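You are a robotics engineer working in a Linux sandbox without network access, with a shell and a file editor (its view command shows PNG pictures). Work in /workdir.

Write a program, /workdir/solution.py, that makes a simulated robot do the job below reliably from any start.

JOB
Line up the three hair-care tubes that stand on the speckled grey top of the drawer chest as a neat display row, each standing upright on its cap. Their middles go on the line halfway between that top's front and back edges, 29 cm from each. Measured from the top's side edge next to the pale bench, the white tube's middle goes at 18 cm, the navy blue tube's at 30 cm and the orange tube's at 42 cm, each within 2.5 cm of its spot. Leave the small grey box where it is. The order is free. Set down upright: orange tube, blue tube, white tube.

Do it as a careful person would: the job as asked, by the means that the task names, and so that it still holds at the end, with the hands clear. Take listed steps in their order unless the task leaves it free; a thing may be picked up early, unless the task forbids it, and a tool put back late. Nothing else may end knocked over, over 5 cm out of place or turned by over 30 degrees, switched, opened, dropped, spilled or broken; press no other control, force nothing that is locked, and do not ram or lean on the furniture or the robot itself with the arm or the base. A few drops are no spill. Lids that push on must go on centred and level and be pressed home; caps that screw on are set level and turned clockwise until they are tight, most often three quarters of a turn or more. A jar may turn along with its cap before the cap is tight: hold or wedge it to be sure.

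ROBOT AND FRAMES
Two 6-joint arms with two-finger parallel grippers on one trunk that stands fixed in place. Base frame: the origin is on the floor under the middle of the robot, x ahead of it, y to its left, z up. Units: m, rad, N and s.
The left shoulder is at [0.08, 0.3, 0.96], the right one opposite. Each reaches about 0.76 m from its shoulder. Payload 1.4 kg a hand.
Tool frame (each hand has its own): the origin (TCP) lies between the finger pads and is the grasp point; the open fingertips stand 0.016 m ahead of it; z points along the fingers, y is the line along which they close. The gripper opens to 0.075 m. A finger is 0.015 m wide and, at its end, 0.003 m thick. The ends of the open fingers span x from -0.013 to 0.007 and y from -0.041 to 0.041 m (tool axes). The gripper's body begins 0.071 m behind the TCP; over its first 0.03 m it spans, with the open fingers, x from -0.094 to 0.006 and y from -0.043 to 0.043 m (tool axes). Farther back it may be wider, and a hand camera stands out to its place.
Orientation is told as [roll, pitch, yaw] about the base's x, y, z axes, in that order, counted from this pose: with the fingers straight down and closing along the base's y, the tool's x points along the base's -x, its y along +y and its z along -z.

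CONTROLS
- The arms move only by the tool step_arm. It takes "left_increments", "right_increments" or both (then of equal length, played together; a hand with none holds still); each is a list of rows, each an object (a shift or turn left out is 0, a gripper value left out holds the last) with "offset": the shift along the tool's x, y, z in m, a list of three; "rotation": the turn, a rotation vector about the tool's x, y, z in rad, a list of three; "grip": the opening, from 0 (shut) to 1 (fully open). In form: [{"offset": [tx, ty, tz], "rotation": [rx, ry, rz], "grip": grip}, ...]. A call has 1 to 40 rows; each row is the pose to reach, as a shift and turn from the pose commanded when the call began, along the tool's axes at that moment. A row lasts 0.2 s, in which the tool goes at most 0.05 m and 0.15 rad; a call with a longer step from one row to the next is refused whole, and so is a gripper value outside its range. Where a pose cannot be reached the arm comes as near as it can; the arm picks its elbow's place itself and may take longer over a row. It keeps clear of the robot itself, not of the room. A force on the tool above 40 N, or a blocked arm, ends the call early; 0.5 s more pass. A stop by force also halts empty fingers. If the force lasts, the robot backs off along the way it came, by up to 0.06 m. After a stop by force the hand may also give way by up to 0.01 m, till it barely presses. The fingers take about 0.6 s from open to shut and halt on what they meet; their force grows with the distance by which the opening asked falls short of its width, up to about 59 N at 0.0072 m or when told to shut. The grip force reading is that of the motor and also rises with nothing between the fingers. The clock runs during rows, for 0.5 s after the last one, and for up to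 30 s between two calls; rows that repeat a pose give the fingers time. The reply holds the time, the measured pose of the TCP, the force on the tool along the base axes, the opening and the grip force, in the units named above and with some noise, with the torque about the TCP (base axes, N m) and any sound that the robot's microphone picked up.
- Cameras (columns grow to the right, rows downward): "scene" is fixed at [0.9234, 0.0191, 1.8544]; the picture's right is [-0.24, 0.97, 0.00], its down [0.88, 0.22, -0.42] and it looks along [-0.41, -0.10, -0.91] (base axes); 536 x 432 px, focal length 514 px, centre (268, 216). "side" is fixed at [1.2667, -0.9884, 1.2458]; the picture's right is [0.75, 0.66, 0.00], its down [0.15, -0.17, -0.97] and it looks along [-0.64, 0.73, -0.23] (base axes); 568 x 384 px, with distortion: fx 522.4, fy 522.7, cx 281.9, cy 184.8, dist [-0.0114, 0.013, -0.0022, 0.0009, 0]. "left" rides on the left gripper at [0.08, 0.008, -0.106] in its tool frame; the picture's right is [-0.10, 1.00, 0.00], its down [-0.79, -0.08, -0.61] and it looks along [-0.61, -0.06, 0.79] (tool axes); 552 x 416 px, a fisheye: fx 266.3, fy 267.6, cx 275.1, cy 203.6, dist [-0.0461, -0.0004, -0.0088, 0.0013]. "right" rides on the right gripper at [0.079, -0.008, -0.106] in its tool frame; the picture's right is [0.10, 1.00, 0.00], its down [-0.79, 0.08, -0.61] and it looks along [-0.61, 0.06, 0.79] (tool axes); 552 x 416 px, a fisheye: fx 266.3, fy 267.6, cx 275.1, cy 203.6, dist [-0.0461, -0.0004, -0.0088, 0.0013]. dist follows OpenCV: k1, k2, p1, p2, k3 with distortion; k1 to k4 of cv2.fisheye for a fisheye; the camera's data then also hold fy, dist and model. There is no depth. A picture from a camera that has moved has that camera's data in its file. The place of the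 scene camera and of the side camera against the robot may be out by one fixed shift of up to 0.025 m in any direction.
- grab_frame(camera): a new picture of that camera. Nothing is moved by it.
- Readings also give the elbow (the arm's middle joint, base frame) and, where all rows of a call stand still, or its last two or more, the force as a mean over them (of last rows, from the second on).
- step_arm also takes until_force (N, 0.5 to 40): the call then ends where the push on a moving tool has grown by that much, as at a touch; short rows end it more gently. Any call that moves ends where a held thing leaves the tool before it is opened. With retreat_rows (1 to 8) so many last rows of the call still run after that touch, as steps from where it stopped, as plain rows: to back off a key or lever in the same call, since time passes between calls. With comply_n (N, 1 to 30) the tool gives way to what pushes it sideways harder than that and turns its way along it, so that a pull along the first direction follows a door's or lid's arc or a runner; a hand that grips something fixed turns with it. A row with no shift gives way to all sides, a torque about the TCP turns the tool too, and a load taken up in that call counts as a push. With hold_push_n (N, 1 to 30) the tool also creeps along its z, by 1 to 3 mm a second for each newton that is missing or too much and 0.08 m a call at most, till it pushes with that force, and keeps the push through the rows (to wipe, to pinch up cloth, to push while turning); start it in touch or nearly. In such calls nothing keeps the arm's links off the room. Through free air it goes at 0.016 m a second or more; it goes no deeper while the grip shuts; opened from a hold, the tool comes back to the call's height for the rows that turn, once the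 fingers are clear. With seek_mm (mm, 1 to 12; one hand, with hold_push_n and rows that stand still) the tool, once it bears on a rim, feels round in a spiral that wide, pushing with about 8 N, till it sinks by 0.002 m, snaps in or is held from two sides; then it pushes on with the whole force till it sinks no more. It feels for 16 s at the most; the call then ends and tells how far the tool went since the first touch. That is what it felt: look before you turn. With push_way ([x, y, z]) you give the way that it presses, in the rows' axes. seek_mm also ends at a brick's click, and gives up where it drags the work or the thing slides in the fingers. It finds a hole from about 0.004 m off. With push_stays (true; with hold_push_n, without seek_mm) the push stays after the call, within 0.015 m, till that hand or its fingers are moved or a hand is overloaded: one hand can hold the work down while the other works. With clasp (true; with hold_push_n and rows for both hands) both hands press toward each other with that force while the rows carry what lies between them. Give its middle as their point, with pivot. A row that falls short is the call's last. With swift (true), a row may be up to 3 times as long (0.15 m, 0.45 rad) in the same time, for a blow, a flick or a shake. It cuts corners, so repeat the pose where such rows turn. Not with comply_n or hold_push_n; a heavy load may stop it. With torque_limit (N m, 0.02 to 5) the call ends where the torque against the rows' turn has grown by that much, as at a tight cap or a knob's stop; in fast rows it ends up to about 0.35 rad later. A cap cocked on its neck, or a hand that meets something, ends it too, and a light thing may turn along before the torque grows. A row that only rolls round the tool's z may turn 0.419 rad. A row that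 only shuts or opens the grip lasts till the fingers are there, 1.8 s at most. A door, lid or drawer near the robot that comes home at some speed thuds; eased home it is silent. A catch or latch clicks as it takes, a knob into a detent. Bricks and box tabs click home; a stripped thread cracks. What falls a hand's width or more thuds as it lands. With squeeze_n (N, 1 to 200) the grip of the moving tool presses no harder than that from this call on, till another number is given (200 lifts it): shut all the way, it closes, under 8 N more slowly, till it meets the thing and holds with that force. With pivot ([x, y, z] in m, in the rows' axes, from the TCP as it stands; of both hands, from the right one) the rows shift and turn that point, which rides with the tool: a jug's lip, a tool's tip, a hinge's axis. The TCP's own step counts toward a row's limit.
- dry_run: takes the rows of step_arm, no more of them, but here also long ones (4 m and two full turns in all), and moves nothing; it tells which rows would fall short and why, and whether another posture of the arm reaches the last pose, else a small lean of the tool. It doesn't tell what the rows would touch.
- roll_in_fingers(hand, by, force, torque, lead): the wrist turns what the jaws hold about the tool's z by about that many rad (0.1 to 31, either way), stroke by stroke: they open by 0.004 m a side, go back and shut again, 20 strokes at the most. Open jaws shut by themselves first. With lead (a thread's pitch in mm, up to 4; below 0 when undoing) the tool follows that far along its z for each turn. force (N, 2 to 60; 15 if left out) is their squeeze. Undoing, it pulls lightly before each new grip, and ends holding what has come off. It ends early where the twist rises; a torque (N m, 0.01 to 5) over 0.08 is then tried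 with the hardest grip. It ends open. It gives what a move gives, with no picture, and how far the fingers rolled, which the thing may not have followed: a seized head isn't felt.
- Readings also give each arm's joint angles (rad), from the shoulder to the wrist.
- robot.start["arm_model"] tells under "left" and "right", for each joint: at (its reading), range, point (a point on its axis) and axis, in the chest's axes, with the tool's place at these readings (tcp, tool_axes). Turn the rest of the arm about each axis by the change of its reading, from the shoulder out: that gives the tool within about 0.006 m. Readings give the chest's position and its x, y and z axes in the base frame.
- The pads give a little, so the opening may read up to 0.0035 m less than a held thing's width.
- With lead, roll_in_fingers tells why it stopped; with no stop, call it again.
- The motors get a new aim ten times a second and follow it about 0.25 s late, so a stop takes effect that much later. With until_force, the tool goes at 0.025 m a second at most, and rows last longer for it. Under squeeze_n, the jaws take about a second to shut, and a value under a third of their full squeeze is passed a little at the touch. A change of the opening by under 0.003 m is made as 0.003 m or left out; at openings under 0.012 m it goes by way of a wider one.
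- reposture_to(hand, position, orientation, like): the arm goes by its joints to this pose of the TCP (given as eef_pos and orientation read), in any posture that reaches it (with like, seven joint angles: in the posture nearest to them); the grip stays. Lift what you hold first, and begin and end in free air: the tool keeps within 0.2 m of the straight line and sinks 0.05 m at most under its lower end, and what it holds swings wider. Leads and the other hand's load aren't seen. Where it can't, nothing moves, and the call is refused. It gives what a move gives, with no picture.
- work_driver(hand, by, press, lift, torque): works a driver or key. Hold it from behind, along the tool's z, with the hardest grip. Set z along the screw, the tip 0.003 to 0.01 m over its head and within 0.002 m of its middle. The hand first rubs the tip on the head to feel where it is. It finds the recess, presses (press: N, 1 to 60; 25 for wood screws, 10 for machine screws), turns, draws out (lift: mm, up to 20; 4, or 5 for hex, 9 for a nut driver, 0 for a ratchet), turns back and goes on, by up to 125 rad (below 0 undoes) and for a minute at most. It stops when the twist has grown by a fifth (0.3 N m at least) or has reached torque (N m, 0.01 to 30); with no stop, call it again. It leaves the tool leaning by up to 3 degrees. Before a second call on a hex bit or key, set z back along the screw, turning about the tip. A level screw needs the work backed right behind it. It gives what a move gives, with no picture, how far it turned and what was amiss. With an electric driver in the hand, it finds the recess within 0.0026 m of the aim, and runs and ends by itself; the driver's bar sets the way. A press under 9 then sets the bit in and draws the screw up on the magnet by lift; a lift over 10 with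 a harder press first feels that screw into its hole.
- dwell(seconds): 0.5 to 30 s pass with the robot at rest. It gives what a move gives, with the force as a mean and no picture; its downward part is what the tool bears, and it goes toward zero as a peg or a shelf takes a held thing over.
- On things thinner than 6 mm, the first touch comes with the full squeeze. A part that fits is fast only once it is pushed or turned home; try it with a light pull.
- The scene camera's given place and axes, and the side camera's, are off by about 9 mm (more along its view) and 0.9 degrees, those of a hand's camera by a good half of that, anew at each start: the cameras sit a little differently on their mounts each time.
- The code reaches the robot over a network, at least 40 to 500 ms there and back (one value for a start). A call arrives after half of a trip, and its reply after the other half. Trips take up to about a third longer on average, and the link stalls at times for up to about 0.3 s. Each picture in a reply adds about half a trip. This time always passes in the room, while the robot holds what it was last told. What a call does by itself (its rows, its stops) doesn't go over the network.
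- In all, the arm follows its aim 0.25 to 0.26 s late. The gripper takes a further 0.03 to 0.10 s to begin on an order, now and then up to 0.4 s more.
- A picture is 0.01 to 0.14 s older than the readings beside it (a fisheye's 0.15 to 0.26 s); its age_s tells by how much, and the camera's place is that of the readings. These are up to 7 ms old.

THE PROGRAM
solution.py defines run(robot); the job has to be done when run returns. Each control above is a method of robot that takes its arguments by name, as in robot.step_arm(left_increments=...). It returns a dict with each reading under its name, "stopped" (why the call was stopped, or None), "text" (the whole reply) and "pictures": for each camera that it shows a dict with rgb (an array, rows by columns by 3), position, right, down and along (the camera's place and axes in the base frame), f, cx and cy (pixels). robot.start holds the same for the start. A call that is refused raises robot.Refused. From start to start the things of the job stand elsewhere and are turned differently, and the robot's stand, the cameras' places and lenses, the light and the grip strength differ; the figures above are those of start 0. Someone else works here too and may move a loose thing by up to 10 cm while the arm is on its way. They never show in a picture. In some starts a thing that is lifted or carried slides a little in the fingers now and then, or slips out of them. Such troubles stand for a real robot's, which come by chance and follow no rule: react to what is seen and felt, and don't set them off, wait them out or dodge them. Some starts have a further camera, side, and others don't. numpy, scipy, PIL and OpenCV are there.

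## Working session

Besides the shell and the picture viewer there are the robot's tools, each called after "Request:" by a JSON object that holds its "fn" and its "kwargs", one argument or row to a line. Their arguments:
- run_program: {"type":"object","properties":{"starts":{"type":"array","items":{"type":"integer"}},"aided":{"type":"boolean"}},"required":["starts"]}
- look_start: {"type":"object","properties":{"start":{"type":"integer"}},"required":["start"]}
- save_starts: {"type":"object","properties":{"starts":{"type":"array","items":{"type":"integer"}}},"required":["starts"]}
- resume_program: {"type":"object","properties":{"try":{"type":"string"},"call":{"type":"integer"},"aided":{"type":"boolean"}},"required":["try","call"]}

Start 0 reads:
clock: 0.0
left_eef_pos: [0.3056, 0.2994, 0.8847]
left_orientation: [-0.005, 0.0, -0.003]
left_wrist_force: [-0.1, -0.3, -0.4]
left_ft_torque: [0.02, -0.03, -0.01]
left_width: 0.075
left_grasp_force: 0.1
left_joint angles: [0.0, 0.138, 0.0, 2.065, 0.939, 1.566, -0.003]
left_elbow: [0.1159, 0.3001, 1.2209]
right_eef_pos: [0.3064, -0.3002, 0.8846]
right_orientation: [0.007, -0.005, 0.0]
right_wrist_force: [0.0, -0.1, 0.2]
right_ft_torque: [-0.02, -0.02, -0.02]
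right_width: 0.075
right_grasp_force: 0.0
right_joint angles: [-0.005, 0.138, 0.0, 2.066, 0.934, 1.564, -0.003]
right_elbow: [0.1159, -0.3, 1.222]
chest position: [0.0, -0.0001, 0.96]
chest axes: [[1.0, 0.0, 0.0], [0.0, 1.0, 0.0], [0.0, 0.0, 1.0]]
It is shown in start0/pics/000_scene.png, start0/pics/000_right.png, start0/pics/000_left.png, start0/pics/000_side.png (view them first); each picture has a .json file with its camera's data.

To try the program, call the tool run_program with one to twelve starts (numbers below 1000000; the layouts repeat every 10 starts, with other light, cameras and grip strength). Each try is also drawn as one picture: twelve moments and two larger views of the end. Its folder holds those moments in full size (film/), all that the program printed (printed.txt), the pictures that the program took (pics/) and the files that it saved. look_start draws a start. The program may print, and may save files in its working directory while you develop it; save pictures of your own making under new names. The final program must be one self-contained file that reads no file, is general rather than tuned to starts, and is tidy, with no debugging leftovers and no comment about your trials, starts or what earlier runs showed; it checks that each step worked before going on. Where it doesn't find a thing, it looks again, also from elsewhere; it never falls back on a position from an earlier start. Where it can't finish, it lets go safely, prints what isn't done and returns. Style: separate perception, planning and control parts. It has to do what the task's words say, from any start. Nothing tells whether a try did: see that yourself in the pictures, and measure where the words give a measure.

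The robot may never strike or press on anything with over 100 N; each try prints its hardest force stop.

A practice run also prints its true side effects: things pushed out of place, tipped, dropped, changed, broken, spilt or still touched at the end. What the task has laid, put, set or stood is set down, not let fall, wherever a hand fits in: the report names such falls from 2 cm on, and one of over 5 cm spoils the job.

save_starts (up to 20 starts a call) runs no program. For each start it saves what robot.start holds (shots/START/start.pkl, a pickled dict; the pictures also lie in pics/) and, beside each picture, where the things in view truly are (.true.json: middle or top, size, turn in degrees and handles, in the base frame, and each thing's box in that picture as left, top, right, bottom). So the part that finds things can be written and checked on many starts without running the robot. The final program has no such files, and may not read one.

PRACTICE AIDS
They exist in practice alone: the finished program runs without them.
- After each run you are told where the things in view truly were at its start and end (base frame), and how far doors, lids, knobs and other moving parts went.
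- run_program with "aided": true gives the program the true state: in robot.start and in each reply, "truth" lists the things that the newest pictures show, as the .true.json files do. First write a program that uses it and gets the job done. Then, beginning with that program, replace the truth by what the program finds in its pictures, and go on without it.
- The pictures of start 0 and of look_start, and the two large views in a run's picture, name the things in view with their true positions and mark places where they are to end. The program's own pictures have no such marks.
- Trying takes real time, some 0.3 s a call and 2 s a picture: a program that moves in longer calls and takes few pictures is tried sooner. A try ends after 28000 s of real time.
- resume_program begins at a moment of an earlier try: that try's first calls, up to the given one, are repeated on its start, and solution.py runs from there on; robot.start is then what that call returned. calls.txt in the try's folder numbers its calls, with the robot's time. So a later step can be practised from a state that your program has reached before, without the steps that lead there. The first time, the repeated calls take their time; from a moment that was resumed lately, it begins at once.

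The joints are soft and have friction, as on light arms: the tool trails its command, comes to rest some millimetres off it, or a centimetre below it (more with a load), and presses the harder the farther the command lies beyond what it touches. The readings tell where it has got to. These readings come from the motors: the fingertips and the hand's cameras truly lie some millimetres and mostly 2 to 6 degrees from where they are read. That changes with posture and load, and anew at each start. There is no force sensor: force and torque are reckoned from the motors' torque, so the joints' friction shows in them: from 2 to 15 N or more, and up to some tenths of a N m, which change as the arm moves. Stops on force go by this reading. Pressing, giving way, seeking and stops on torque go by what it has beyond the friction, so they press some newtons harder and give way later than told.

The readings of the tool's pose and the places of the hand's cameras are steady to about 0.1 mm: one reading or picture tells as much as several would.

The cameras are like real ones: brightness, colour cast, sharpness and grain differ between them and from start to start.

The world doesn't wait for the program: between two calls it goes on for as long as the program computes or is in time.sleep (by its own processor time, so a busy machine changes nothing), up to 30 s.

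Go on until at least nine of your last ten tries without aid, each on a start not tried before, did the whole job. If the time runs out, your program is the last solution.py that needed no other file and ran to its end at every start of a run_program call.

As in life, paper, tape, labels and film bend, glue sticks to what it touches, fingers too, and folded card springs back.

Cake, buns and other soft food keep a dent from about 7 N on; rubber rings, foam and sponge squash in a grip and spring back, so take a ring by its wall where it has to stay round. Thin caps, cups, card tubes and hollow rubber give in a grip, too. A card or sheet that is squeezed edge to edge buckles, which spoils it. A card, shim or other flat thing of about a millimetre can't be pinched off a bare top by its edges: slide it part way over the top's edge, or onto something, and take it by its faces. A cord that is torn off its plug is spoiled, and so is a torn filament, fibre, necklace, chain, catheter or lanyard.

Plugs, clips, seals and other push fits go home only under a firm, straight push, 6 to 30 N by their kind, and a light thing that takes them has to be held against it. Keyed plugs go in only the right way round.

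```bash
cd /workdir; ls -laR . | head -50; cat start0/pics/*.json; nproc; free -g; python3 -c "import cv2, scipy, numpy, sys; print(cv2.__version__, scipy.__version__, numpy.__version__, sys.version)"
```

```text
.:
total 16
drwxr-xr-x  4 agent agent 4096 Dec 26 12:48 .
drwxr-xr-x 22 root  root  4096 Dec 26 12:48 ..
drwxr-xr-x  2 agent agent 4096 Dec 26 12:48 pics
drwxr-xr-x  3 agent agent 4096 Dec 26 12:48 start0

./pics:
total 8
drwxr-xr-x 2 agent agent 4096 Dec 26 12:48 .
drwxr-xr-x 4 agent agent 4096 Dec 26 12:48 ..

./start0:
total 12
drwxr-xr-x 3 agent agent 4096 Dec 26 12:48 .
drwxr-xr-x 4 agent agent 4096 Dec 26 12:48 ..
drwxr-xr-x 2 agent agent 4096 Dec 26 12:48 pics

./start0/pics:
total 1328
drwxr-xr-x 2 agent agent   4096 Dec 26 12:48 .
drwxr-xr-x 3 agent agent   4096 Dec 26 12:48 ..
-rw-r--r-- 1 agent agent    278 Jan  1  1970 000_left.json
-rw-r--r-- 1 agent agent 343323 Jan  1  1970 000_left.png
-rw-r--r-- 1 agent agent    275 Jan  1  1970 000_right.json
-rw-r--r-- 1 agent agent 279753 Jan  1  1970 000_right.png
-rw-r--r-- 1 agent agent    195 Jan  1  1970 000_scene.json
-rw-r--r-- 1 agent agent 375712 Jan  1  1970 000_scene.png
-rw-r--r-- 1 agent agent    274 Jan  1  1970 000_side.json
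-rw-r--r-- 1 agent agent 328363 Jan  1  1970 000_side.png
{"position": [0.2276, 0.3079, 0.9903], "right": [0.1015, 0.9949, -0.0042], "down": [0.7874, -0.0778, 0.6116], "along": [0.6081, -0.0653, -0.7911], "f": 266.3, "cx": 275.1, "cy": 203.6, "fy": 267.6, "dist": [-0.0461, -0.0004, -0.0088, 0.0013], "model": "fisheye", "age_s": 0.206}{"position": [0.2274, -0.3099, 0.9898], "right": [-0.0968, 0.9953, 0.007], "down": [0.7848, 0.0719, 0.6156], "along": [0.6122, 0.065, -0.7881], "f": 266.3, "cx": 275.1, "cy": 203.6, "fy": 267.6, "dist": [-0.0461, -0.0004, -0.0088, 0.0013], "model": "fisheye", "age_s": 0.211}{"position": [0.9234, 0.0191, 1.8544], "right": [-0.2432, 0.97, 0.0], "down": [0.8812, 0.2209, -0.418], "along": [-0.4054, -0.1016, -0.9085], "f": 514.0, "cx": 268.0, "cy": 216.0, "age_s": 0.066}{"position": [1.2667, -0.9884, 1.2458], "right": [0.7534, 0.6575, 0.0], "down": [0.1508, -0.1728, -0.9733], "along": [-0.64, 0.7333, -0.2294], "f": 522.4, "cx": 281.9, "cy": 184.8, "fy": 522.7, "dist": [-0.0114, 0.013, -0.0022, 0.0009, 0], "model": "radial", "age_s": 0.096}2
               total        used        free      shared  buff/cache   available
Mem:               3           0           3           0           0           3
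Swap:              0           0           0
4.12.0 1.16.1 2.3.5 3.13.15 (main, Aug  5 2026, 12:25:43) [GCC 15.3.0]
```

View /workdir/start0/pics/000_scene.png

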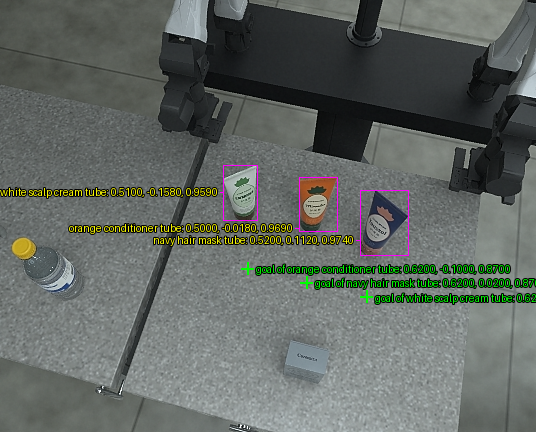

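View /workdir/start0/pics/000_right.png

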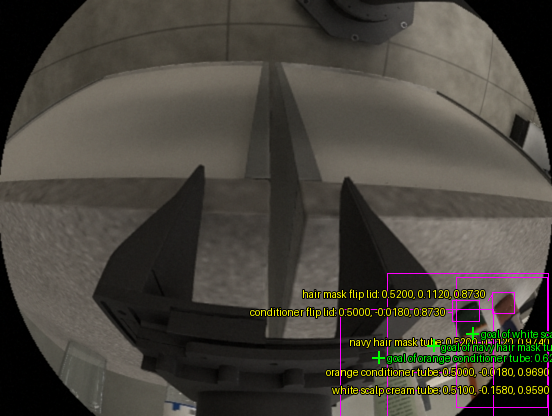

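View /workdir/start0/pics/000_left.png

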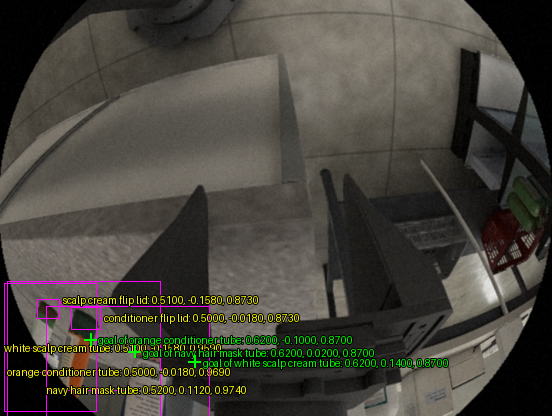

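View /workdir/start0/pics/000_side.png

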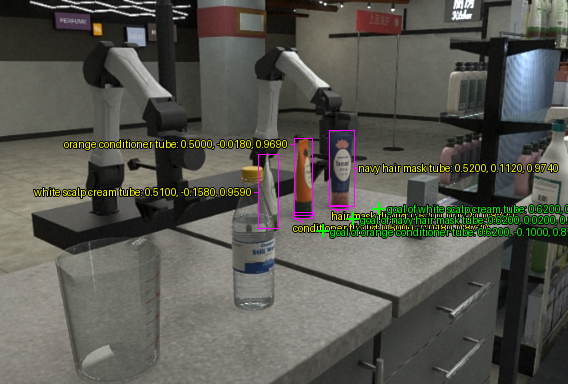

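Request:
{"fn": "save_starts", "kwargs": {
  "starts": [0,1,2,3,4,5,6,7,8,9,10,11,12,13,14,15,16,17,18,19]
}}

```text
shots/0: start.pkl, pics/000_scene.true.json, pics/000_right.true.json, pics/000_left.true.json, pics/000_side.true.json
shots/1: start.pkl, pics/000_scene.true.json, pics/000_right.true.json, pics/000_left.true.json, pics/000_side.true.json
shots/2: start.pkl, pics/000_scene.true.json, pics/000_right.true.json, pics/000_left.true.json, pics/000_side.true.json
shots/3: start.pkl, pics/000_scene.true.json, pics/000_right.true.json, pics/000_left.true.json, pics/000_side.true.json
shots/4: start.pkl, pics/000_scene.true.json, pics/000_right.true.json, pics/000_left.true.json, pics/000_side.true.json
shots/5: start.pkl, pics/000_scene.true.json, pics/000_right.true.json, pics/000_left.true.json, pics/000_side.true.json
shots/6: start.pkl, pics/000_scene.true.json, pics/000_right.true.json, pics/000_left.true.json, pics/000_side.true.json
shots/7: start.pkl, pics/000_scene.true.json, pics/000_right.true.json, pics/000_left.true.json, pics/000_side.true.json
shots/8: start.pkl, pics/000_scene.true.json, pics/000_right.true.json, pics/000_left.true.json, pics/000_side.true.json
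shots/9: start.pkl, pics/000_scene.true.json, pics/000_right.true.json, pics/000_left.true.json, pics/000_side.true.json
shots/10: start.pkl, pics/000_scene.true.json, pics/000_right.true.json, pics/000_left.true.json, pics/000_side.true.json
shots/11: start.pkl, pics/000_scene.true.json, pics/000_right.true.json, pics/000_left.true.json, pics/000_side.true.json
shots/12: start.pkl, pics/000_scene.true.json, pics/000_right.true.json, pics/000_left.true.json, pics/000_side.true.json
shots/13: start.pkl, pics/000_scene.true.json, pics/000_right.true.json, pics/000_left.true.json, pics/000_side.true.json
shots/14: start.pkl, pics/000_scene.true.json, pics/000_right.true.json, pics/000_left.true.json, pics/000_side.true.json
shots/15: start.pkl, pics/000_scene.true.json, pics/000_right.true.json, pics/000_left.true.json, pics/000_side.true.json
shots/16: start.pkl, pics/000_scene.true.json, pics/000_right.true.json, pics/000_left.true.json, pics/000_side.true.json
shots/17: start.pkl, pics/000_scene.true.json, pics/000_right.true.json, pics/000_left.true.json, pics/000_side.true.json
shots/18: start.pkl, pics/000_scene.true.json, pics/000_right.true.json, pics/000_left.true.json, pics/000_side.true.json
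shots/19: start.pkl, pics/000_scene.true.json, pics/000_right.true.json, pics/000_left.true.json, pics/000_side.true.json
```

```bash
cd /workdir; ls shots/0 shots/0/pics; cat shots/0/pics/000_scene.true.json; echo; python3 -c "
import pickle,pprint
s=pickle.load(open('shots/0/start.pkl','rb'))
for k,v in s.items():
    if k=='pictures':
        for c,p in v.items():
            print(c,{a:(b if a!='rgb' else b.shape) for a,b in p.items()})
    else:
        print(k); pprint.pprint(v,width=200)
"
```

```text
shots/0:
pics
start.pkl

shots/0/pics:
000_left.json
000_left.png
000_left.true.json
000_right.json
000_right.png
000_right.true.json
000_scene.json
000_scene.png
000_scene.true.json
000_side.json
000_side.png
000_side.true.json
{"time_s": 0.0, "things": [{"name": "orange conditioner tube", "centre": [0.5, -0.018, 0.969], "size": [0.067, 0.045, 0.183], "yaw": 110.0, "tilt": 0, "foot_top_z": [0.877, 1.06], "box": [299, 177, 337, 231]}, {"name": "supply chest worktop", "top": [0.62, 0.02, 0.87], "size": [0.592, 0.56], "yaw": 90.0}, {"name": "navy hair mask tube", "centre": [0.52, 0.112, 0.974], "size": [0.07, 0.045, 0.193], "yaw": 60.0, "tilt": 0, "foot_top_z": [0.877, 1.07], "box": [360, 190, 408, 255]}, {"name": "white scalp cream tube", "centre": [0.51, -0.158, 0.959], "size": [0.066, 0.045, 0.163], "yaw": 130.0, "tilt": 0, "foot_top_z": [0.877, 1.04], "box": [223, 165, 257, 220]}, {"name": "scalp cream flip lid", "centre": [0.51, -0.158, 0.873], "handles": [[0.528, -0.143, 0.875]], "moves": "turns", "axis": [-0.64, 0.77, 0.0], "pivot": [0.493, -0.173, 0.877], "now": -0.0, "shut_open": [0.0, 150.0]}, {"name": "hair mask flip lid", "centre": [0.52, 0.112, 0.873], "handles": [[0.54, 0.1, 0.875]], "moves": "turns", "axis": [0.5, 0.87, 0.0], "pivot": [0.5, 0.123, 0.877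], "now": -0.0, "shut_open": [0.0, 150.0]}, {"name": "conditioner flip lid", "centre": [0.5, -0.018, 0.873], "handles": [[0.522, -0.01, 0.875]], "moves": "turns", "axis": [-0.34, 0.94, 0.0], "pivot": [0.479, -0.026, 0.877], "now": -0.0, "shut_open": [0.0, 150.0]}]}
stopped
None
text
('clock: 0.0\n'
 'left_eef_pos: [0.3056, 0.2994, 0.8847]\n'
 'left_orientation: [-0.005, 0.0, -0.003]\n'
 'left_wrist_force: [-0.1, -0.3, -0.4]\n'
 'left_ft_torque: [0.02, -0.03, -0.01]\n'
 'left_width: 0.075\n'
 'left_grasp_force: 0.1\n'
 'left_joint angles: [0.0, 0.138, 0.0, 2.065, 0.939, 1.566, -0.003]\n'
 'left_elbow: [0.1159, 0.3001, 1.2209]\n'
 'right_eef_pos: [0.3064, -0.3002, 0.8846]\n'
 'right_orientation: [0.007, -0.005, 0.0]\n'
 'right_wrist_force: [0.0, -0.1, 0.2]\n'
 'right_ft_torque: [-0.02, -0.02, -0.02]\n'
 'right_width: 0.075\n'
 'right_grasp_force: 0.0\n'
 'right_joint angles: [-0.005, 0.138, 0.0, 2.066, 0.934, 1.564, -0.003]\n'
 'right_elbow: [0.1159, -0.3, 1.222]\n'
 'chest position: [0.0, -0.0001, 0.96]\n'
 'chest axes: [[1.0, 0.0, 0.0], [0.0, 1.0, 0.0], [0.0, 0.0, 1.0]]')
clock
0.0
left_eef_pos
[0.3056, 0.2994, 0.8847]
left_orientation
[-0.005, 0.0, -0.003]
left_wrist_force
[-0.1, -0.3, -0.4]
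left_ft_torque
[0.02, -0.03, -0.01]
left_width
0.075
left_grasp_force
0.1
left_joint angles
[0.0, 0.138, 0.0, 2.065, 0.939, 1.566, -0.003]
left_elbow
[0.1159, 0.3001, 1.2209]
right_eef_pos
[0.3064, -0.3002, 0.8846]
right_orientation
[0.007, -0.005, 0.0]
right_wrist_force
[0.0, -0.1, 0.2]
right_ft_torque
[-0.02, -0.02, -0.02]
right_width
0.075
right_grasp_force
0.0
right_joint angles
[-0.005, 0.138, 0.0, 2.066, 0.934, 1.564, -0.003]
right_elbow
[0.1159, -0.3, 1.222]
chest position
[0.0, -0.0001, 0.96]
chest axes
[[1.0, 0.0, 0.0], [0.0, 1.0, 0.0], [0.0, 0.0, 1.0]]
scene {'position': array([0.9234, 0.0191, 1.8544]), 'right': array([-0.2432,  0.97  ,  0.    ]), 'down': array([ 0.8812,  0.2209, -0.418 ]), 'along': array([-0.4054, -0.1016, -0.9085]), 'f': 514.0, 'cx': 268.0, 'cy': 216.0, 'age_s': 0.066, 'rgb': (432, 536, 3)}
right {'position': array([ 0.2274, -0.3099,  0.9898]), 'right': array([-0.0968,  0.9953,  0.007 ]), 'down': array([0.7848, 0.0719, 0.6156]), 'along': array([ 0.6122,  0.065 , -0.7881]), 'f': 266.3, 'cx': 275.1, 'cy': 203.6, 'fy': 267.6, 'dist': array([-0.0461, -0.0004, -0.0088,  0.0013]), 'model': 'fisheye', 'age_s': 0.211, 'rgb': (416, 552, 3)}
left {'position': array([0.2276, 0.3079, 0.9903]), 'right': array([ 0.1015,  0.9949, -0.0042]), 'down': array([ 0.7874, -0.0778,  0.6116]), 'along': array([ 0.6081, -0.0653, -0.7911]), 'f': 266.3, 'cx': 275.1, 'cy': 203.6, 'fy': 267.6, 'dist': array([-0.0461, -0.0004, -0.0088,  0.0013]), 'model': 'fisheye', 'age_s': 0.206, 'rgb': (416, 552, 3)}
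side {'position': array([ 1.2667, -0.9884,  1.2458]), 'right': array([0.7534, 0.6575, 0.    ]), 'down': array([ 0.1508, -0.1728, -0.9733]), 'along': array([-0.64  ,  0.7333, -0.2294]), 'f': 522.4, 'cx': 281.9, 'cy': 184.8, 'fy': 522.7, 'dist': array([-0.0114,  0.013 , -0.0022,  0.0009,  0.    ]), 'model': 'radial', 'age_s': 0.096, 'rgb': (384, 568, 3)}
arm_model
{'left': {'at': [0.0, 0.1384, 0.0, 2.06507, 0.93811, 1.56626, -0.00349],
          'axis': [[0.0, 0.0, -1.0], [0.0, 1.0, 0.0], [0.0, 0.0, 0.0], [0.0, 1.0, 0.0], [0.0, 1.0, 0.0], [1.0, 0.0, 0.0001], [-0.0001, 0.0046, 1.0]],
          'point': [[0.06, 0.3, -0.0409], [0.08, 0.3, 0.0], [0.08, 0.3, 0.0], [0.1164, 0.3, 0.2615], [0.3495, 0.3, 0.165], [0.389, 0.3, 0.091], [0.3495, 0.2998, 0.0557]],
          'range': [[-2.58309, 3.01942], [-1.53589, 2.05949], [0.0, 0.0], [0.03491, 3.05433], [-1.53589, 1.53589], [0.03491, 3.10669], [-2.05949, 2.05949]],
          'slides': [False, False, False, False, False, False, False],
          'tcp': [0.3055, 0.2994, -0.0753],
          'tool_axes': [[-1.0, 0.0036, -0.0001], [0.0036, 1.0, -0.0046], [0.0001, -0.0046, -1.0]]},
 'right': {'at': [-0.00489, 0.13718, 0.0, 2.06577, 0.93358, 1.56451, -0.00419],
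           'axis': [[0.0, 0.0, 1.0], [0.0048, 1.0, 0.0], [0.0, 0.0, 0.0], [0.0048, 1.0, 0.0], [0.0048, 1.0, 0.0], [-1.0, 0.0048, -0.0051], [0.0051, 0.0063, -1.0]],
           'point': [[0.06, -0.3, -0.0409], [0.08, -0.3001, 0.0], [0.08, -0.3001, 0.0], [0.1161, -0.3002, 0.2615], [0.3492, -0.3014, 0.1652], [0.3891, -0.3016, 0.0914], [0.3497, -0.3012, 0.0559]],
           'range': [[-2.58309, 3.01942], [-1.53589, 2.05949], [0.0, 0.0], [0.03491, 3.05433], [-1.53589, 1.53589], [0.03491, 3.10669], [-2.05949, 2.05949]],
           'slides': [False, False, False, False, False, False, False],
           'tcp': [0.3064, -0.3003, -0.0754],
           'tool_axes': [[-1.0, 0.0006, -0.0051], [0.0006, 1.0, 0.0063], [0.0051, 0.0063, -1.0]]}}
```

```bash
cd /workdir; cat > montage.py <<'E'
import pickle,sys,numpy as np,cv2
from PIL import Image
def mont(ims,cols,path):
    h=max(i.shape[0] for i in ims); w=max(i.shape[1] for i in ims)
    rows=(len(ims)+cols-1)//cols
    M=np.zeros((rows*h,cols*w,3),np.uint8)
    for k,i in enumerate(ims):
        M[k//cols*h:k//cols*h+i.shape[0],k%cols*w:k%cols*w+i.shape[1]]=i
    Image.fromarray(M).save(path)
if __name__=='__main__':
    for a in (0,10):
        ims=[]
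        for s in range(a,a+10):
            d=pickle.load(open(f'shots/{s}/start.pkl','rb'))
            im=d['pictures']['scene']['rgb'].copy()
            cv2.putText(im,str(s),(5,25),0,0.9,(255,255,0),2)
            ims.append(im); print(s,list(d['pictures']),im.shape,d['pictures']['scene']['position'],d['pictures']['scene']['f'],d['pictures']['scene'].get('dist'),d['left_eef_pos'],d['right_eef_pos'])
        mont(ims,4,f'pics/m{a}.png')
E
python3 montage.py
```

```text
0 ['scene', 'right', 'left', 'side'] (432, 536, 3) [0.9234 0.0191 1.8544] 514.0 None [0.3056, 0.2994, 0.8847] [0.3064, -0.3002, 0.8846]
1 ['scene', 'right', 'left', 'side'] (432, 536, 3) [0.6474 0.1756 1.9214] 578.3 None [0.3058, 0.3005, 0.8847] [0.3063, -0.2997, 0.8842]
2 ['scene', 'right', 'left', 'side'] (432, 536, 3) [0.9423 0.08   1.8717] 537.5 None [0.3073, 0.3005, 0.8851] [0.3067, -0.3024, 0.8847]
3 ['scene', 'right', 'left', 'side'] (432, 536, 3) [0.6191 0.0976 1.9591] 517.7 None [0.3079, 0.3022, 0.8854] [0.3059, -0.3001, 0.8844]
4 ['scene', 'right', 'left', 'side'] (432, 536, 3) [0.679  0.0974 1.9143] 565.3 None [0.3069, 0.3024, 0.8847] [0.3074, -0.3017, 0.8845]
5 ['scene', 'right', 'left', 'side'] (432, 536, 3) [ 0.9985 -0.0353  2.2133] 587.5 None [0.3053, 0.3024, 0.8847] [0.3031, -0.2996, 0.884]
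6 ['scene', 'right', 'left', 'side'] (432, 536, 3) [1.1078 0.4376 1.6657] 533.3 None [0.3085, 0.3013, 0.8845] [0.306, -0.3003, 0.8842]
7 ['scene', 'right', 'left', 'side'] (432, 536, 3) [0.866  0.0199 1.8763] 453.4 None [0.3061, 0.3005, 0.8847] [0.3062, -0.3002, 0.8846]
8 ['scene', 'right', 'left', 'side'] (432, 536, 3) [0.6243 0.0841 1.9215] 572.2 None [0.3941, 0.2991, 0.8907] [0.3069, -0.2999, 0.8848]
9 ['scene', 'right', 'left', 'side'] (432, 536, 3) [ 1.082  -0.0383  2.2097] 593.5 None [0.3059, 0.3003, 0.8852] [0.3065, -0.3004, 0.8846]
10 ['scene', 'right', 'left', 'side'] (432, 536, 3) [0.6696 0.1891 1.9024] 556.2 None [0.3055, 0.3001, 0.8848] [0.3065, -0.3003, 0.8846]
11 ['scene', 'right', 'left', 'side'] (432, 536, 3) [0.7524 0.0896 1.9206] 581.9 None [0.3056, 0.3001, 0.8848] [0.3063, -0.2998, 0.8843]
12 ['scene', 'right', 'left', 'side'] (432, 536, 3) [0.9756 0.0749 1.8577] 520.1 None [0.3071, 0.2978, 0.8854] [0.3072, -0.3008, 0.8848]
13 ['scene', 'right', 'left', 'side'] (432, 536, 3) [0.8752 0.0265 1.9043] 539.0 None [0.3084, 0.2997, 0.885] [0.3064, -0.3015, 0.8842]
14 ['scene', 'right', 'left', 'side'] (432, 536, 3) [0.83   0.1633 1.8728] 590.3 None [0.3073, 0.3006, 0.8848] [0.3072, -0.302, 0.8844]
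15 ['scene', 'right', 'left', 'side'] (432, 536, 3) [0.8519 0.0163 1.895 ] 483.6 None [0.3111, 0.3008, 0.8877] [0.3039, -0.3015, 0.8846]
16 ['scene', 'right', 'left', 'side'] (432, 536, 3) [ 0.9123 -0.1256  1.9085] 387.2 None [0.308, 0.3029, 0.8849] [0.306, -0.3018, 0.8843]
17 ['scene', 'right', 'left', 'side'] (432, 536, 3) [0.871  0.0779 1.8717] 540.4 None [0.3068, 0.2979, 0.8852] [0.3062, -0.3001, 0.8845]
18 ['scene', 'right', 'left', 'side'] (432, 536, 3) [0.5926 0.1316 1.9173] 587.8 None [0.3939, 0.3028, 0.8907] [0.3066, -0.2997, 0.8846]
19 ['scene', 'right', 'left', 'side'] (432, 536, 3) [0.9071 0.1948 1.8869] 577.4 None [0.3055, 0.3005, 0.8846] [0.3067, -0.2977, 0.8847]
```

View /workdir/pics/m0.png

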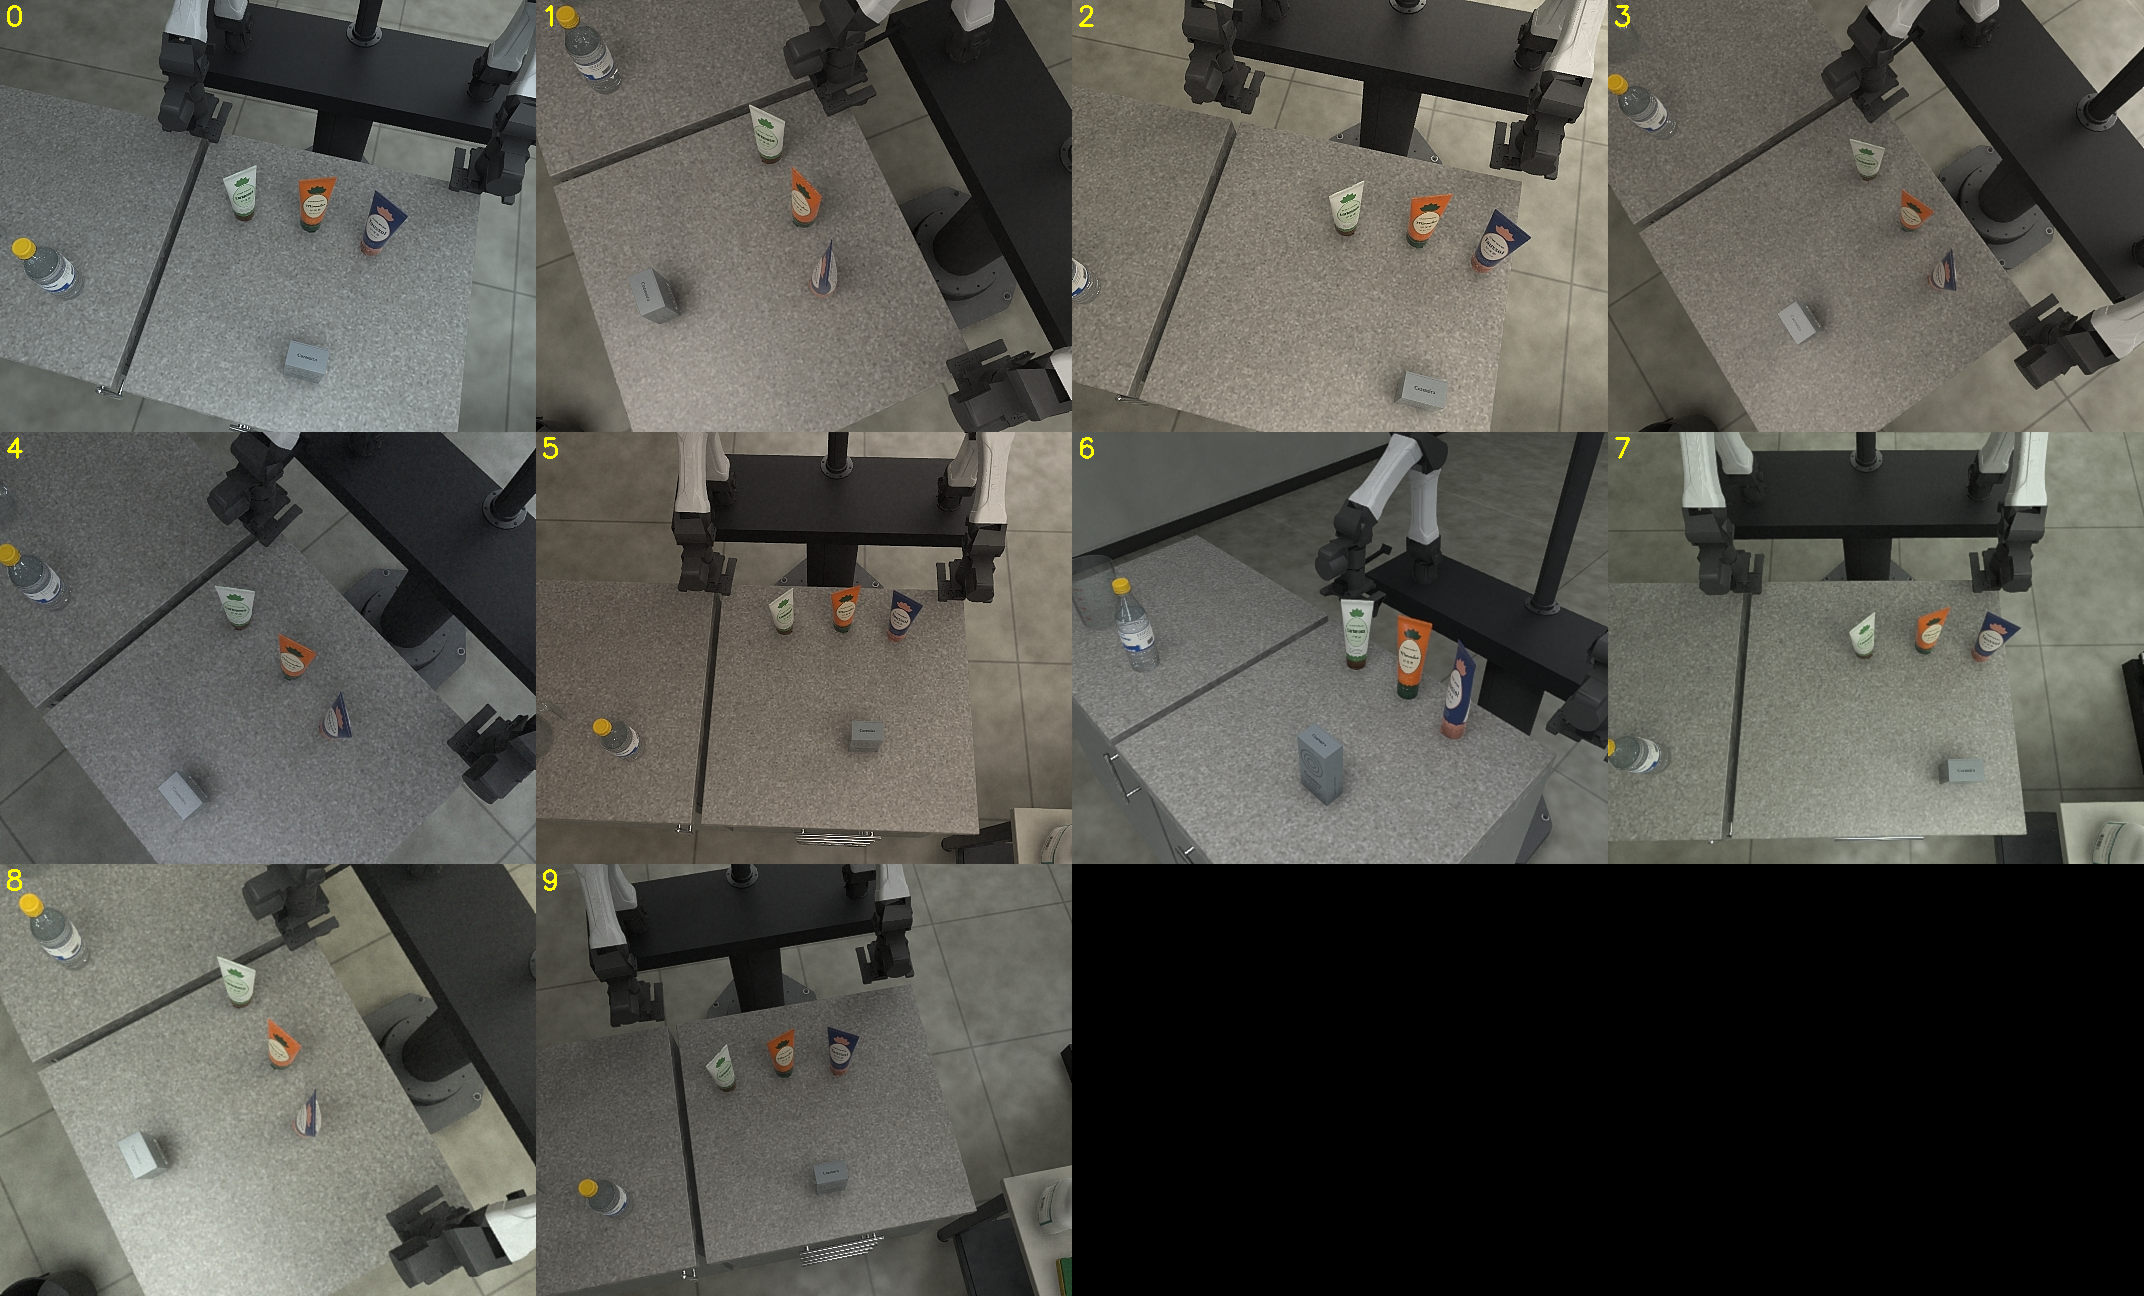

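View /workdir/pics/m10.png

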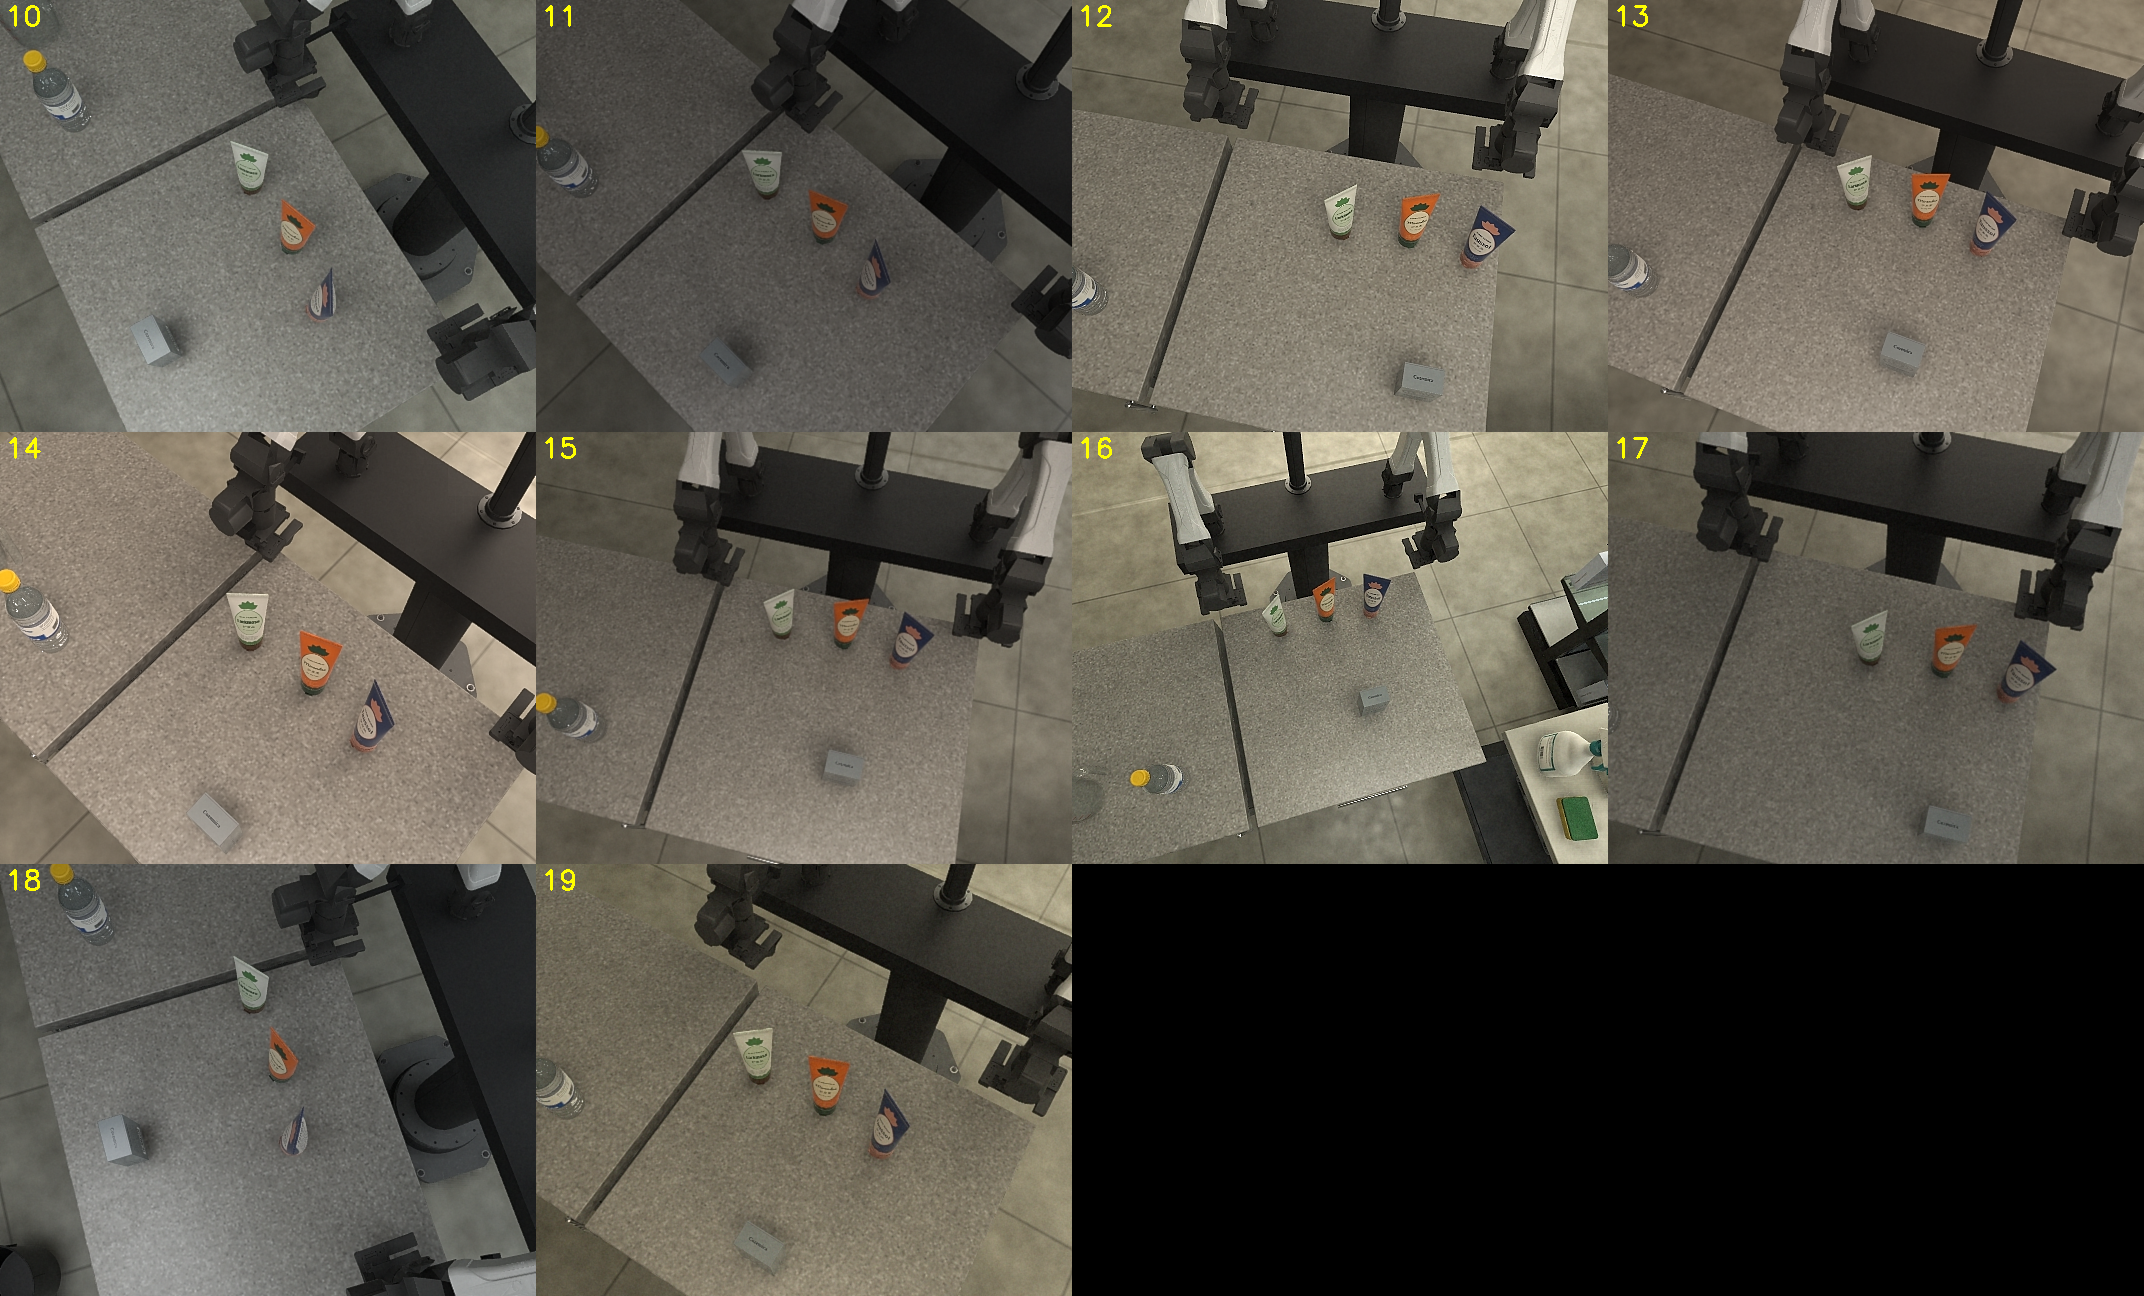

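```bash
cd /workdir; python3 -c "
import json,glob
for s in range(20):
    T={}
    for f in glob.glob(f'shots/{s}/pics/*.true.json'):
        for t in json.load(open(f))['things']:
            T[t['name']]=t
    print(s)
    for n,t in sorted(T.items()):
        if 'lid' in n: continue
        print('   ',n,t.get('centre',t.get('top')),t.get('size'),t.get('yaw'),t.get('tilt'),t.get('foot_top_z'))
"
```

```text
0
    navy hair mask tube [0.52, 0.112, 0.974] [0.07, 0.045, 0.193] 60.0 0 [0.877, 1.07]
    orange conditioner tube [0.5, -0.018, 0.969] [0.067, 0.045, 0.183] 110.0 0 [0.877, 1.06]
    supply chest worktop [0.62, 0.02, 0.87] [0.592, 0.56] 90.0 None None
    white scalp cream tube [0.51, -0.158, 0.959] [0.066, 0.045, 0.163] 130.0 0 [0.877, 1.04]
1
    navy hair mask tube [0.52, 0.036, 0.974] [0.07, 0.045, 0.193] 60.0 0 [0.877, 1.07]
    orange conditioner tube [0.5, -0.094, 0.969] [0.067, 0.045, 0.183] 110.0 0 [0.877, 1.06]
    supply chest worktop [0.62, -0.03, 0.87] [0.592, 0.56] 90.0 None None
    white scalp cream tube [0.51, -0.234, 0.959] [0.066, 0.045, 0.163] 130.0 0 [0.877, 1.04]
2
    navy hair mask tube [0.57, 0.264, 0.974] [0.07, 0.045, 0.193] 60.0 0 [0.877, 1.07]
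    orange conditioner tube [0.55, 0.134, 0.969] [0.067, 0.045, 0.183] 110.0 0 [0.877, 1.06]
    supply chest worktop [0.67, 0.02, 0.87] [0.592, 0.56] 90.0 None None
    white scalp cream tube [0.56, -0.006, 0.959] [0.066, 0.045, 0.163] 130.0 0 [0.877, 1.04]
3
    navy hair mask tube [0.451, 0.1, 0.974] [0.07, 0.045, 0.193] 60.0 0 [0.877, 1.07]
    orange conditioner tube [0.431, -0.03, 0.969] [0.067, 0.045, 0.183] 110.0 0 [0.877, 1.06]
    supply chest worktop [0.62, -0.03, 0.87] [0.592, 0.56] 90.0 None None
    white scalp cream tube [0.441, -0.17, 0.959] [0.066, 0.045, 0.163] 130.0 0 [0.877, 1.04]
4
    navy hair mask tube [0.52, 0.092, 0.974] [0.07, 0.045, 0.193] 60.0 0 [0.877, 1.07]
    orange conditioner tube [0.5, -0.038, 0.969] [0.067, 0.045, 0.183] 110.0 0 [0.877, 1.06]
    supply chest worktop [0.62, 0.02, 0.87] [0.592, 0.56] 90.0 None None
    white scalp cream tube [0.51, -0.178, 0.959] [0.066, 0.045, 0.163] 130.0 0 [0.877, 1.04]
5
    navy hair mask tube [0.452, 0.15, 0.974] [0.07, 0.045, 0.193] 60.0 0 [0.877, 1.07]
    orange conditioner tube [0.432, 0.02, 0.969] [0.067, 0.045, 0.183] 110.0 0 [0.877, 1.06]
    supply chest worktop [0.62, 0.02, 0.87] [0.592, 0.56] 90.0 None None
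    white scalp cream tube [0.442, -0.12, 0.959] [0.066, 0.045, 0.163] 130.0 0 [0.877, 1.04]
6
    navy hair mask tube [0.475, 0.1, 0.974] [0.07, 0.045, 0.193] 60.0 0 [0.877, 1.07]
    orange conditioner tube [0.455, -0.03, 0.969] [0.067, 0.045, 0.183] 110.0 0 [0.877, 1.06]
    supply chest worktop [0.67, -0.03, 0.87] [0.592, 0.56] 90.0 None None
    white scalp cream tube [0.465, -0.17, 0.959] [0.066, 0.045, 0.163] 130.0 0 [0.877, 1.04]
7
    navy hair mask tube [0.52, 0.26, 0.974] [0.07, 0.045, 0.193] 60.0 0 [0.877, 1.07]
    orange conditioner tube [0.5, 0.13, 0.969] [0.067, 0.045, 0.183] 110.0 0 [0.877, 1.06]
    supply chest worktop [0.62, 0.02, 0.87] [0.592, 0.56] 90.0 None None
    white scalp cream tube [0.51, -0.01, 0.959] [0.066, 0.045, 0.163] 130.0 0 [0.877, 1.04]
8
    navy hair mask tube [0.52, 0.043, 0.974] [0.07, 0.045, 0.193] 60.0 0 [0.877, 1.07]
    orange conditioner tube [0.5, -0.087, 0.969] [0.067, 0.045, 0.183] 110.0 0 [0.877, 1.06]
    supply chest worktop [0.62, 0.02, 0.87] [0.592, 0.56] 90.0 None None
    top supply chest drawer [0.686, 0.02, 0.744] None None None None
    white scalp cream tube [0.51, -0.227, 0.959] [0.066, 0.045, 0.163] 130.0 0 [0.877, 1.04]
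9
    navy hair mask tube [0.57, 0.142, 0.974] [0.07, 0.045, 0.193] 60.0 0 [0.877, 1.07]
    orange conditioner tube [0.55, 0.012, 0.969] [0.067, 0.045, 0.183] 110.0 0 [0.877, 1.06]
    supply chest worktop [0.67, 0.07, 0.87] [0.592, 0.56] 90.0 None None
    white scalp cream tube [0.56, -0.128, 0.959] [0.066, 0.045, 0.163] 130.0 0 [0.877, 1.04]
10
    navy hair mask tube [0.52, 0.112, 0.974] [0.07, 0.045, 0.193] 60.0 0 [0.877, 1.07]
    orange conditioner tube [0.5, -0.018, 0.969] [0.067, 0.045, 0.183] 110.0 0 [0.877, 1.06]
    supply chest worktop [0.62, 0.02, 0.87] [0.592, 0.56] 90.0 None None
    white scalp cream tube [0.51, -0.158, 0.959] [0.066, 0.045, 0.163] 130.0 0 [0.877, 1.04]
11
    navy hair mask tube [0.52, 0.036, 0.974] [0.07, 0.045, 0.193] 60.0 0 [0.877, 1.07]
    orange conditioner tube [0.5, -0.094, 0.969] [0.067, 0.045, 0.183] 110.0 0 [0.877, 1.06]
    supply chest worktop [0.62, -0.03, 0.87] [0.592, 0.56] 90.0 None None
    white scalp cream tube [0.51, -0.234, 0.959] [0.066, 0.045, 0.163] 130.0 0 [0.877, 1.04]
12
    navy hair mask tube [0.57, 0.264, 0.974] [0.07, 0.045, 0.193] 60.0 0 [0.877, 1.07]
    orange conditioner tube [0.55, 0.134, 0.969] [0.067, 0.045, 0.183] 110.0 0 [0.877, 1.06]
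    supply chest worktop [0.67, 0.02, 0.87] [0.592, 0.56] 90.0 None None
    white scalp cream tube [0.56, -0.006, 0.959] [0.066, 0.045, 0.163] 130.0 0 [0.877, 1.04]
13
    navy hair mask tube [0.451, 0.1, 0.974] [0.07, 0.045, 0.193] 60.0 0 [0.877, 1.07]
    orange conditioner tube [0.431, -0.03, 0.969] [0.067, 0.045, 0.183] 110.0 0 [0.877, 1.06]
    supply chest worktop [0.62, -0.03, 0.87] [0.592, 0.56] 90.0 None None
    white scalp cream tube [0.441, -0.17, 0.959] [0.066, 0.045, 0.163] 130.0 0 [0.877, 1.04]
14
    navy hair mask tube [0.52, 0.092, 0.974] [0.07, 0.045, 0.193] 60.0 0 [0.877, 1.07]
    orange conditioner tube [0.5, -0.038, 0.969] [0.067, 0.045, 0.183] 110.0 0 [0.877, 1.06]
    supply chest worktop [0.62, 0.02, 0.87] [0.592, 0.56] 90.0 None None
    white scalp cream tube [0.51, -0.178, 0.959] [0.066, 0.045, 0.163] 130.0 0 [0.877, 1.04]
15
    navy hair mask tube [0.452, 0.15, 0.974] [0.07, 0.045, 0.193] 60.0 0 [0.877, 1.07]
    orange conditioner tube [0.432, 0.02, 0.969] [0.067, 0.045, 0.183] 110.0 0 [0.877, 1.06]
    supply chest worktop [0.62, 0.02, 0.87] [0.592, 0.56] 90.0 None None
    white scalp cream tube [0.442, -0.12, 0.959] [0.066, 0.045, 0.163] 130.0 0 [0.877, 1.04]
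16
    navy hair mask tube [0.475, 0.1, 0.974] [0.07, 0.045, 0.193] 60.0 0 [0.877, 1.07]
    orange conditioner tube [0.455, -0.03, 0.969] [0.067, 0.045, 0.183] 110.0 0 [0.877, 1.06]
    supply chest worktop [0.67, -0.03, 0.87] [0.592, 0.56] 90.0 None None
    white scalp cream tube [0.465, -0.17, 0.959] [0.066, 0.045, 0.163] 130.0 0 [0.877, 1.04]
17
    navy hair mask tube [0.52, 0.26, 0.974] [0.07, 0.045, 0.193] 60.0 0 [0.877, 1.07]
    orange conditioner tube [0.5, 0.13, 0.969] [0.067, 0.045, 0.183] 110.0 0 [0.877, 1.06]
    supply chest worktop [0.62, 0.02, 0.87] [0.592, 0.56] 90.0 None None
    white scalp cream tube [0.51, -0.01, 0.959] [0.066, 0.045, 0.163] 130.0 0 [0.877, 1.04]
18
    navy hair mask tube [0.52, 0.043, 0.974] [0.07, 0.045, 0.193] 60.0 0 [0.877, 1.07]
    orange conditioner tube [0.5, -0.087, 0.969] [0.067, 0.045, 0.183] 110.0 0 [0.877, 1.06]
    supply chest worktop [0.62, 0.02, 0.87] [0.592, 0.56] 90.0 None None
    top supply chest drawer [0.686, 0.02, 0.744] None None None None
    white scalp cream tube [0.51, -0.227, 0.959] [0.066, 0.045, 0.163] 130.0 0 [0.877, 1.04]
19
    navy hair mask tube [0.57, 0.142, 0.974] [0.07, 0.045, 0.193] 60.0 0 [0.877, 1.07]
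    orange conditioner tube [0.55, 0.012, 0.969] [0.067, 0.045, 0.183] 110.0 0 [0.877, 1.06]
    supply chest worktop [0.67, 0.07, 0.87] [0.592, 0.56] 90.0 None None
    white scalp cream tube [0.56, -0.128, 0.959] [0.066, 0.045, 0.163] 130.0 0 [0.877, 1.04]
```

```bash
cd /workdir; python3 -c "
import pickle,cv2,json,numpy as np
from montage import mont
ims=[]
for s in range(0,12):
    d=pickle.load(open(f'shots/{s}/start.pkl','rb'))
    im=d['pictures']['side']['rgb'].copy(); cv2.putText(im,str(s),(5,25),0,0.9,(255,255,0),2); ims.append(im)
mont(ims,4,'pics/side.png')
d=pickle.load(open(f'shots/6/start.pkl','rb'))
im=d['pictures']['scene']['rgb'][150:320,240:430]
mont([cv2.resize(im,None,fx=6,fy=6,interpolation=cv2.INTER_CUBIC)],1,'pics/z.png')
"
```

```text
(no output)
```

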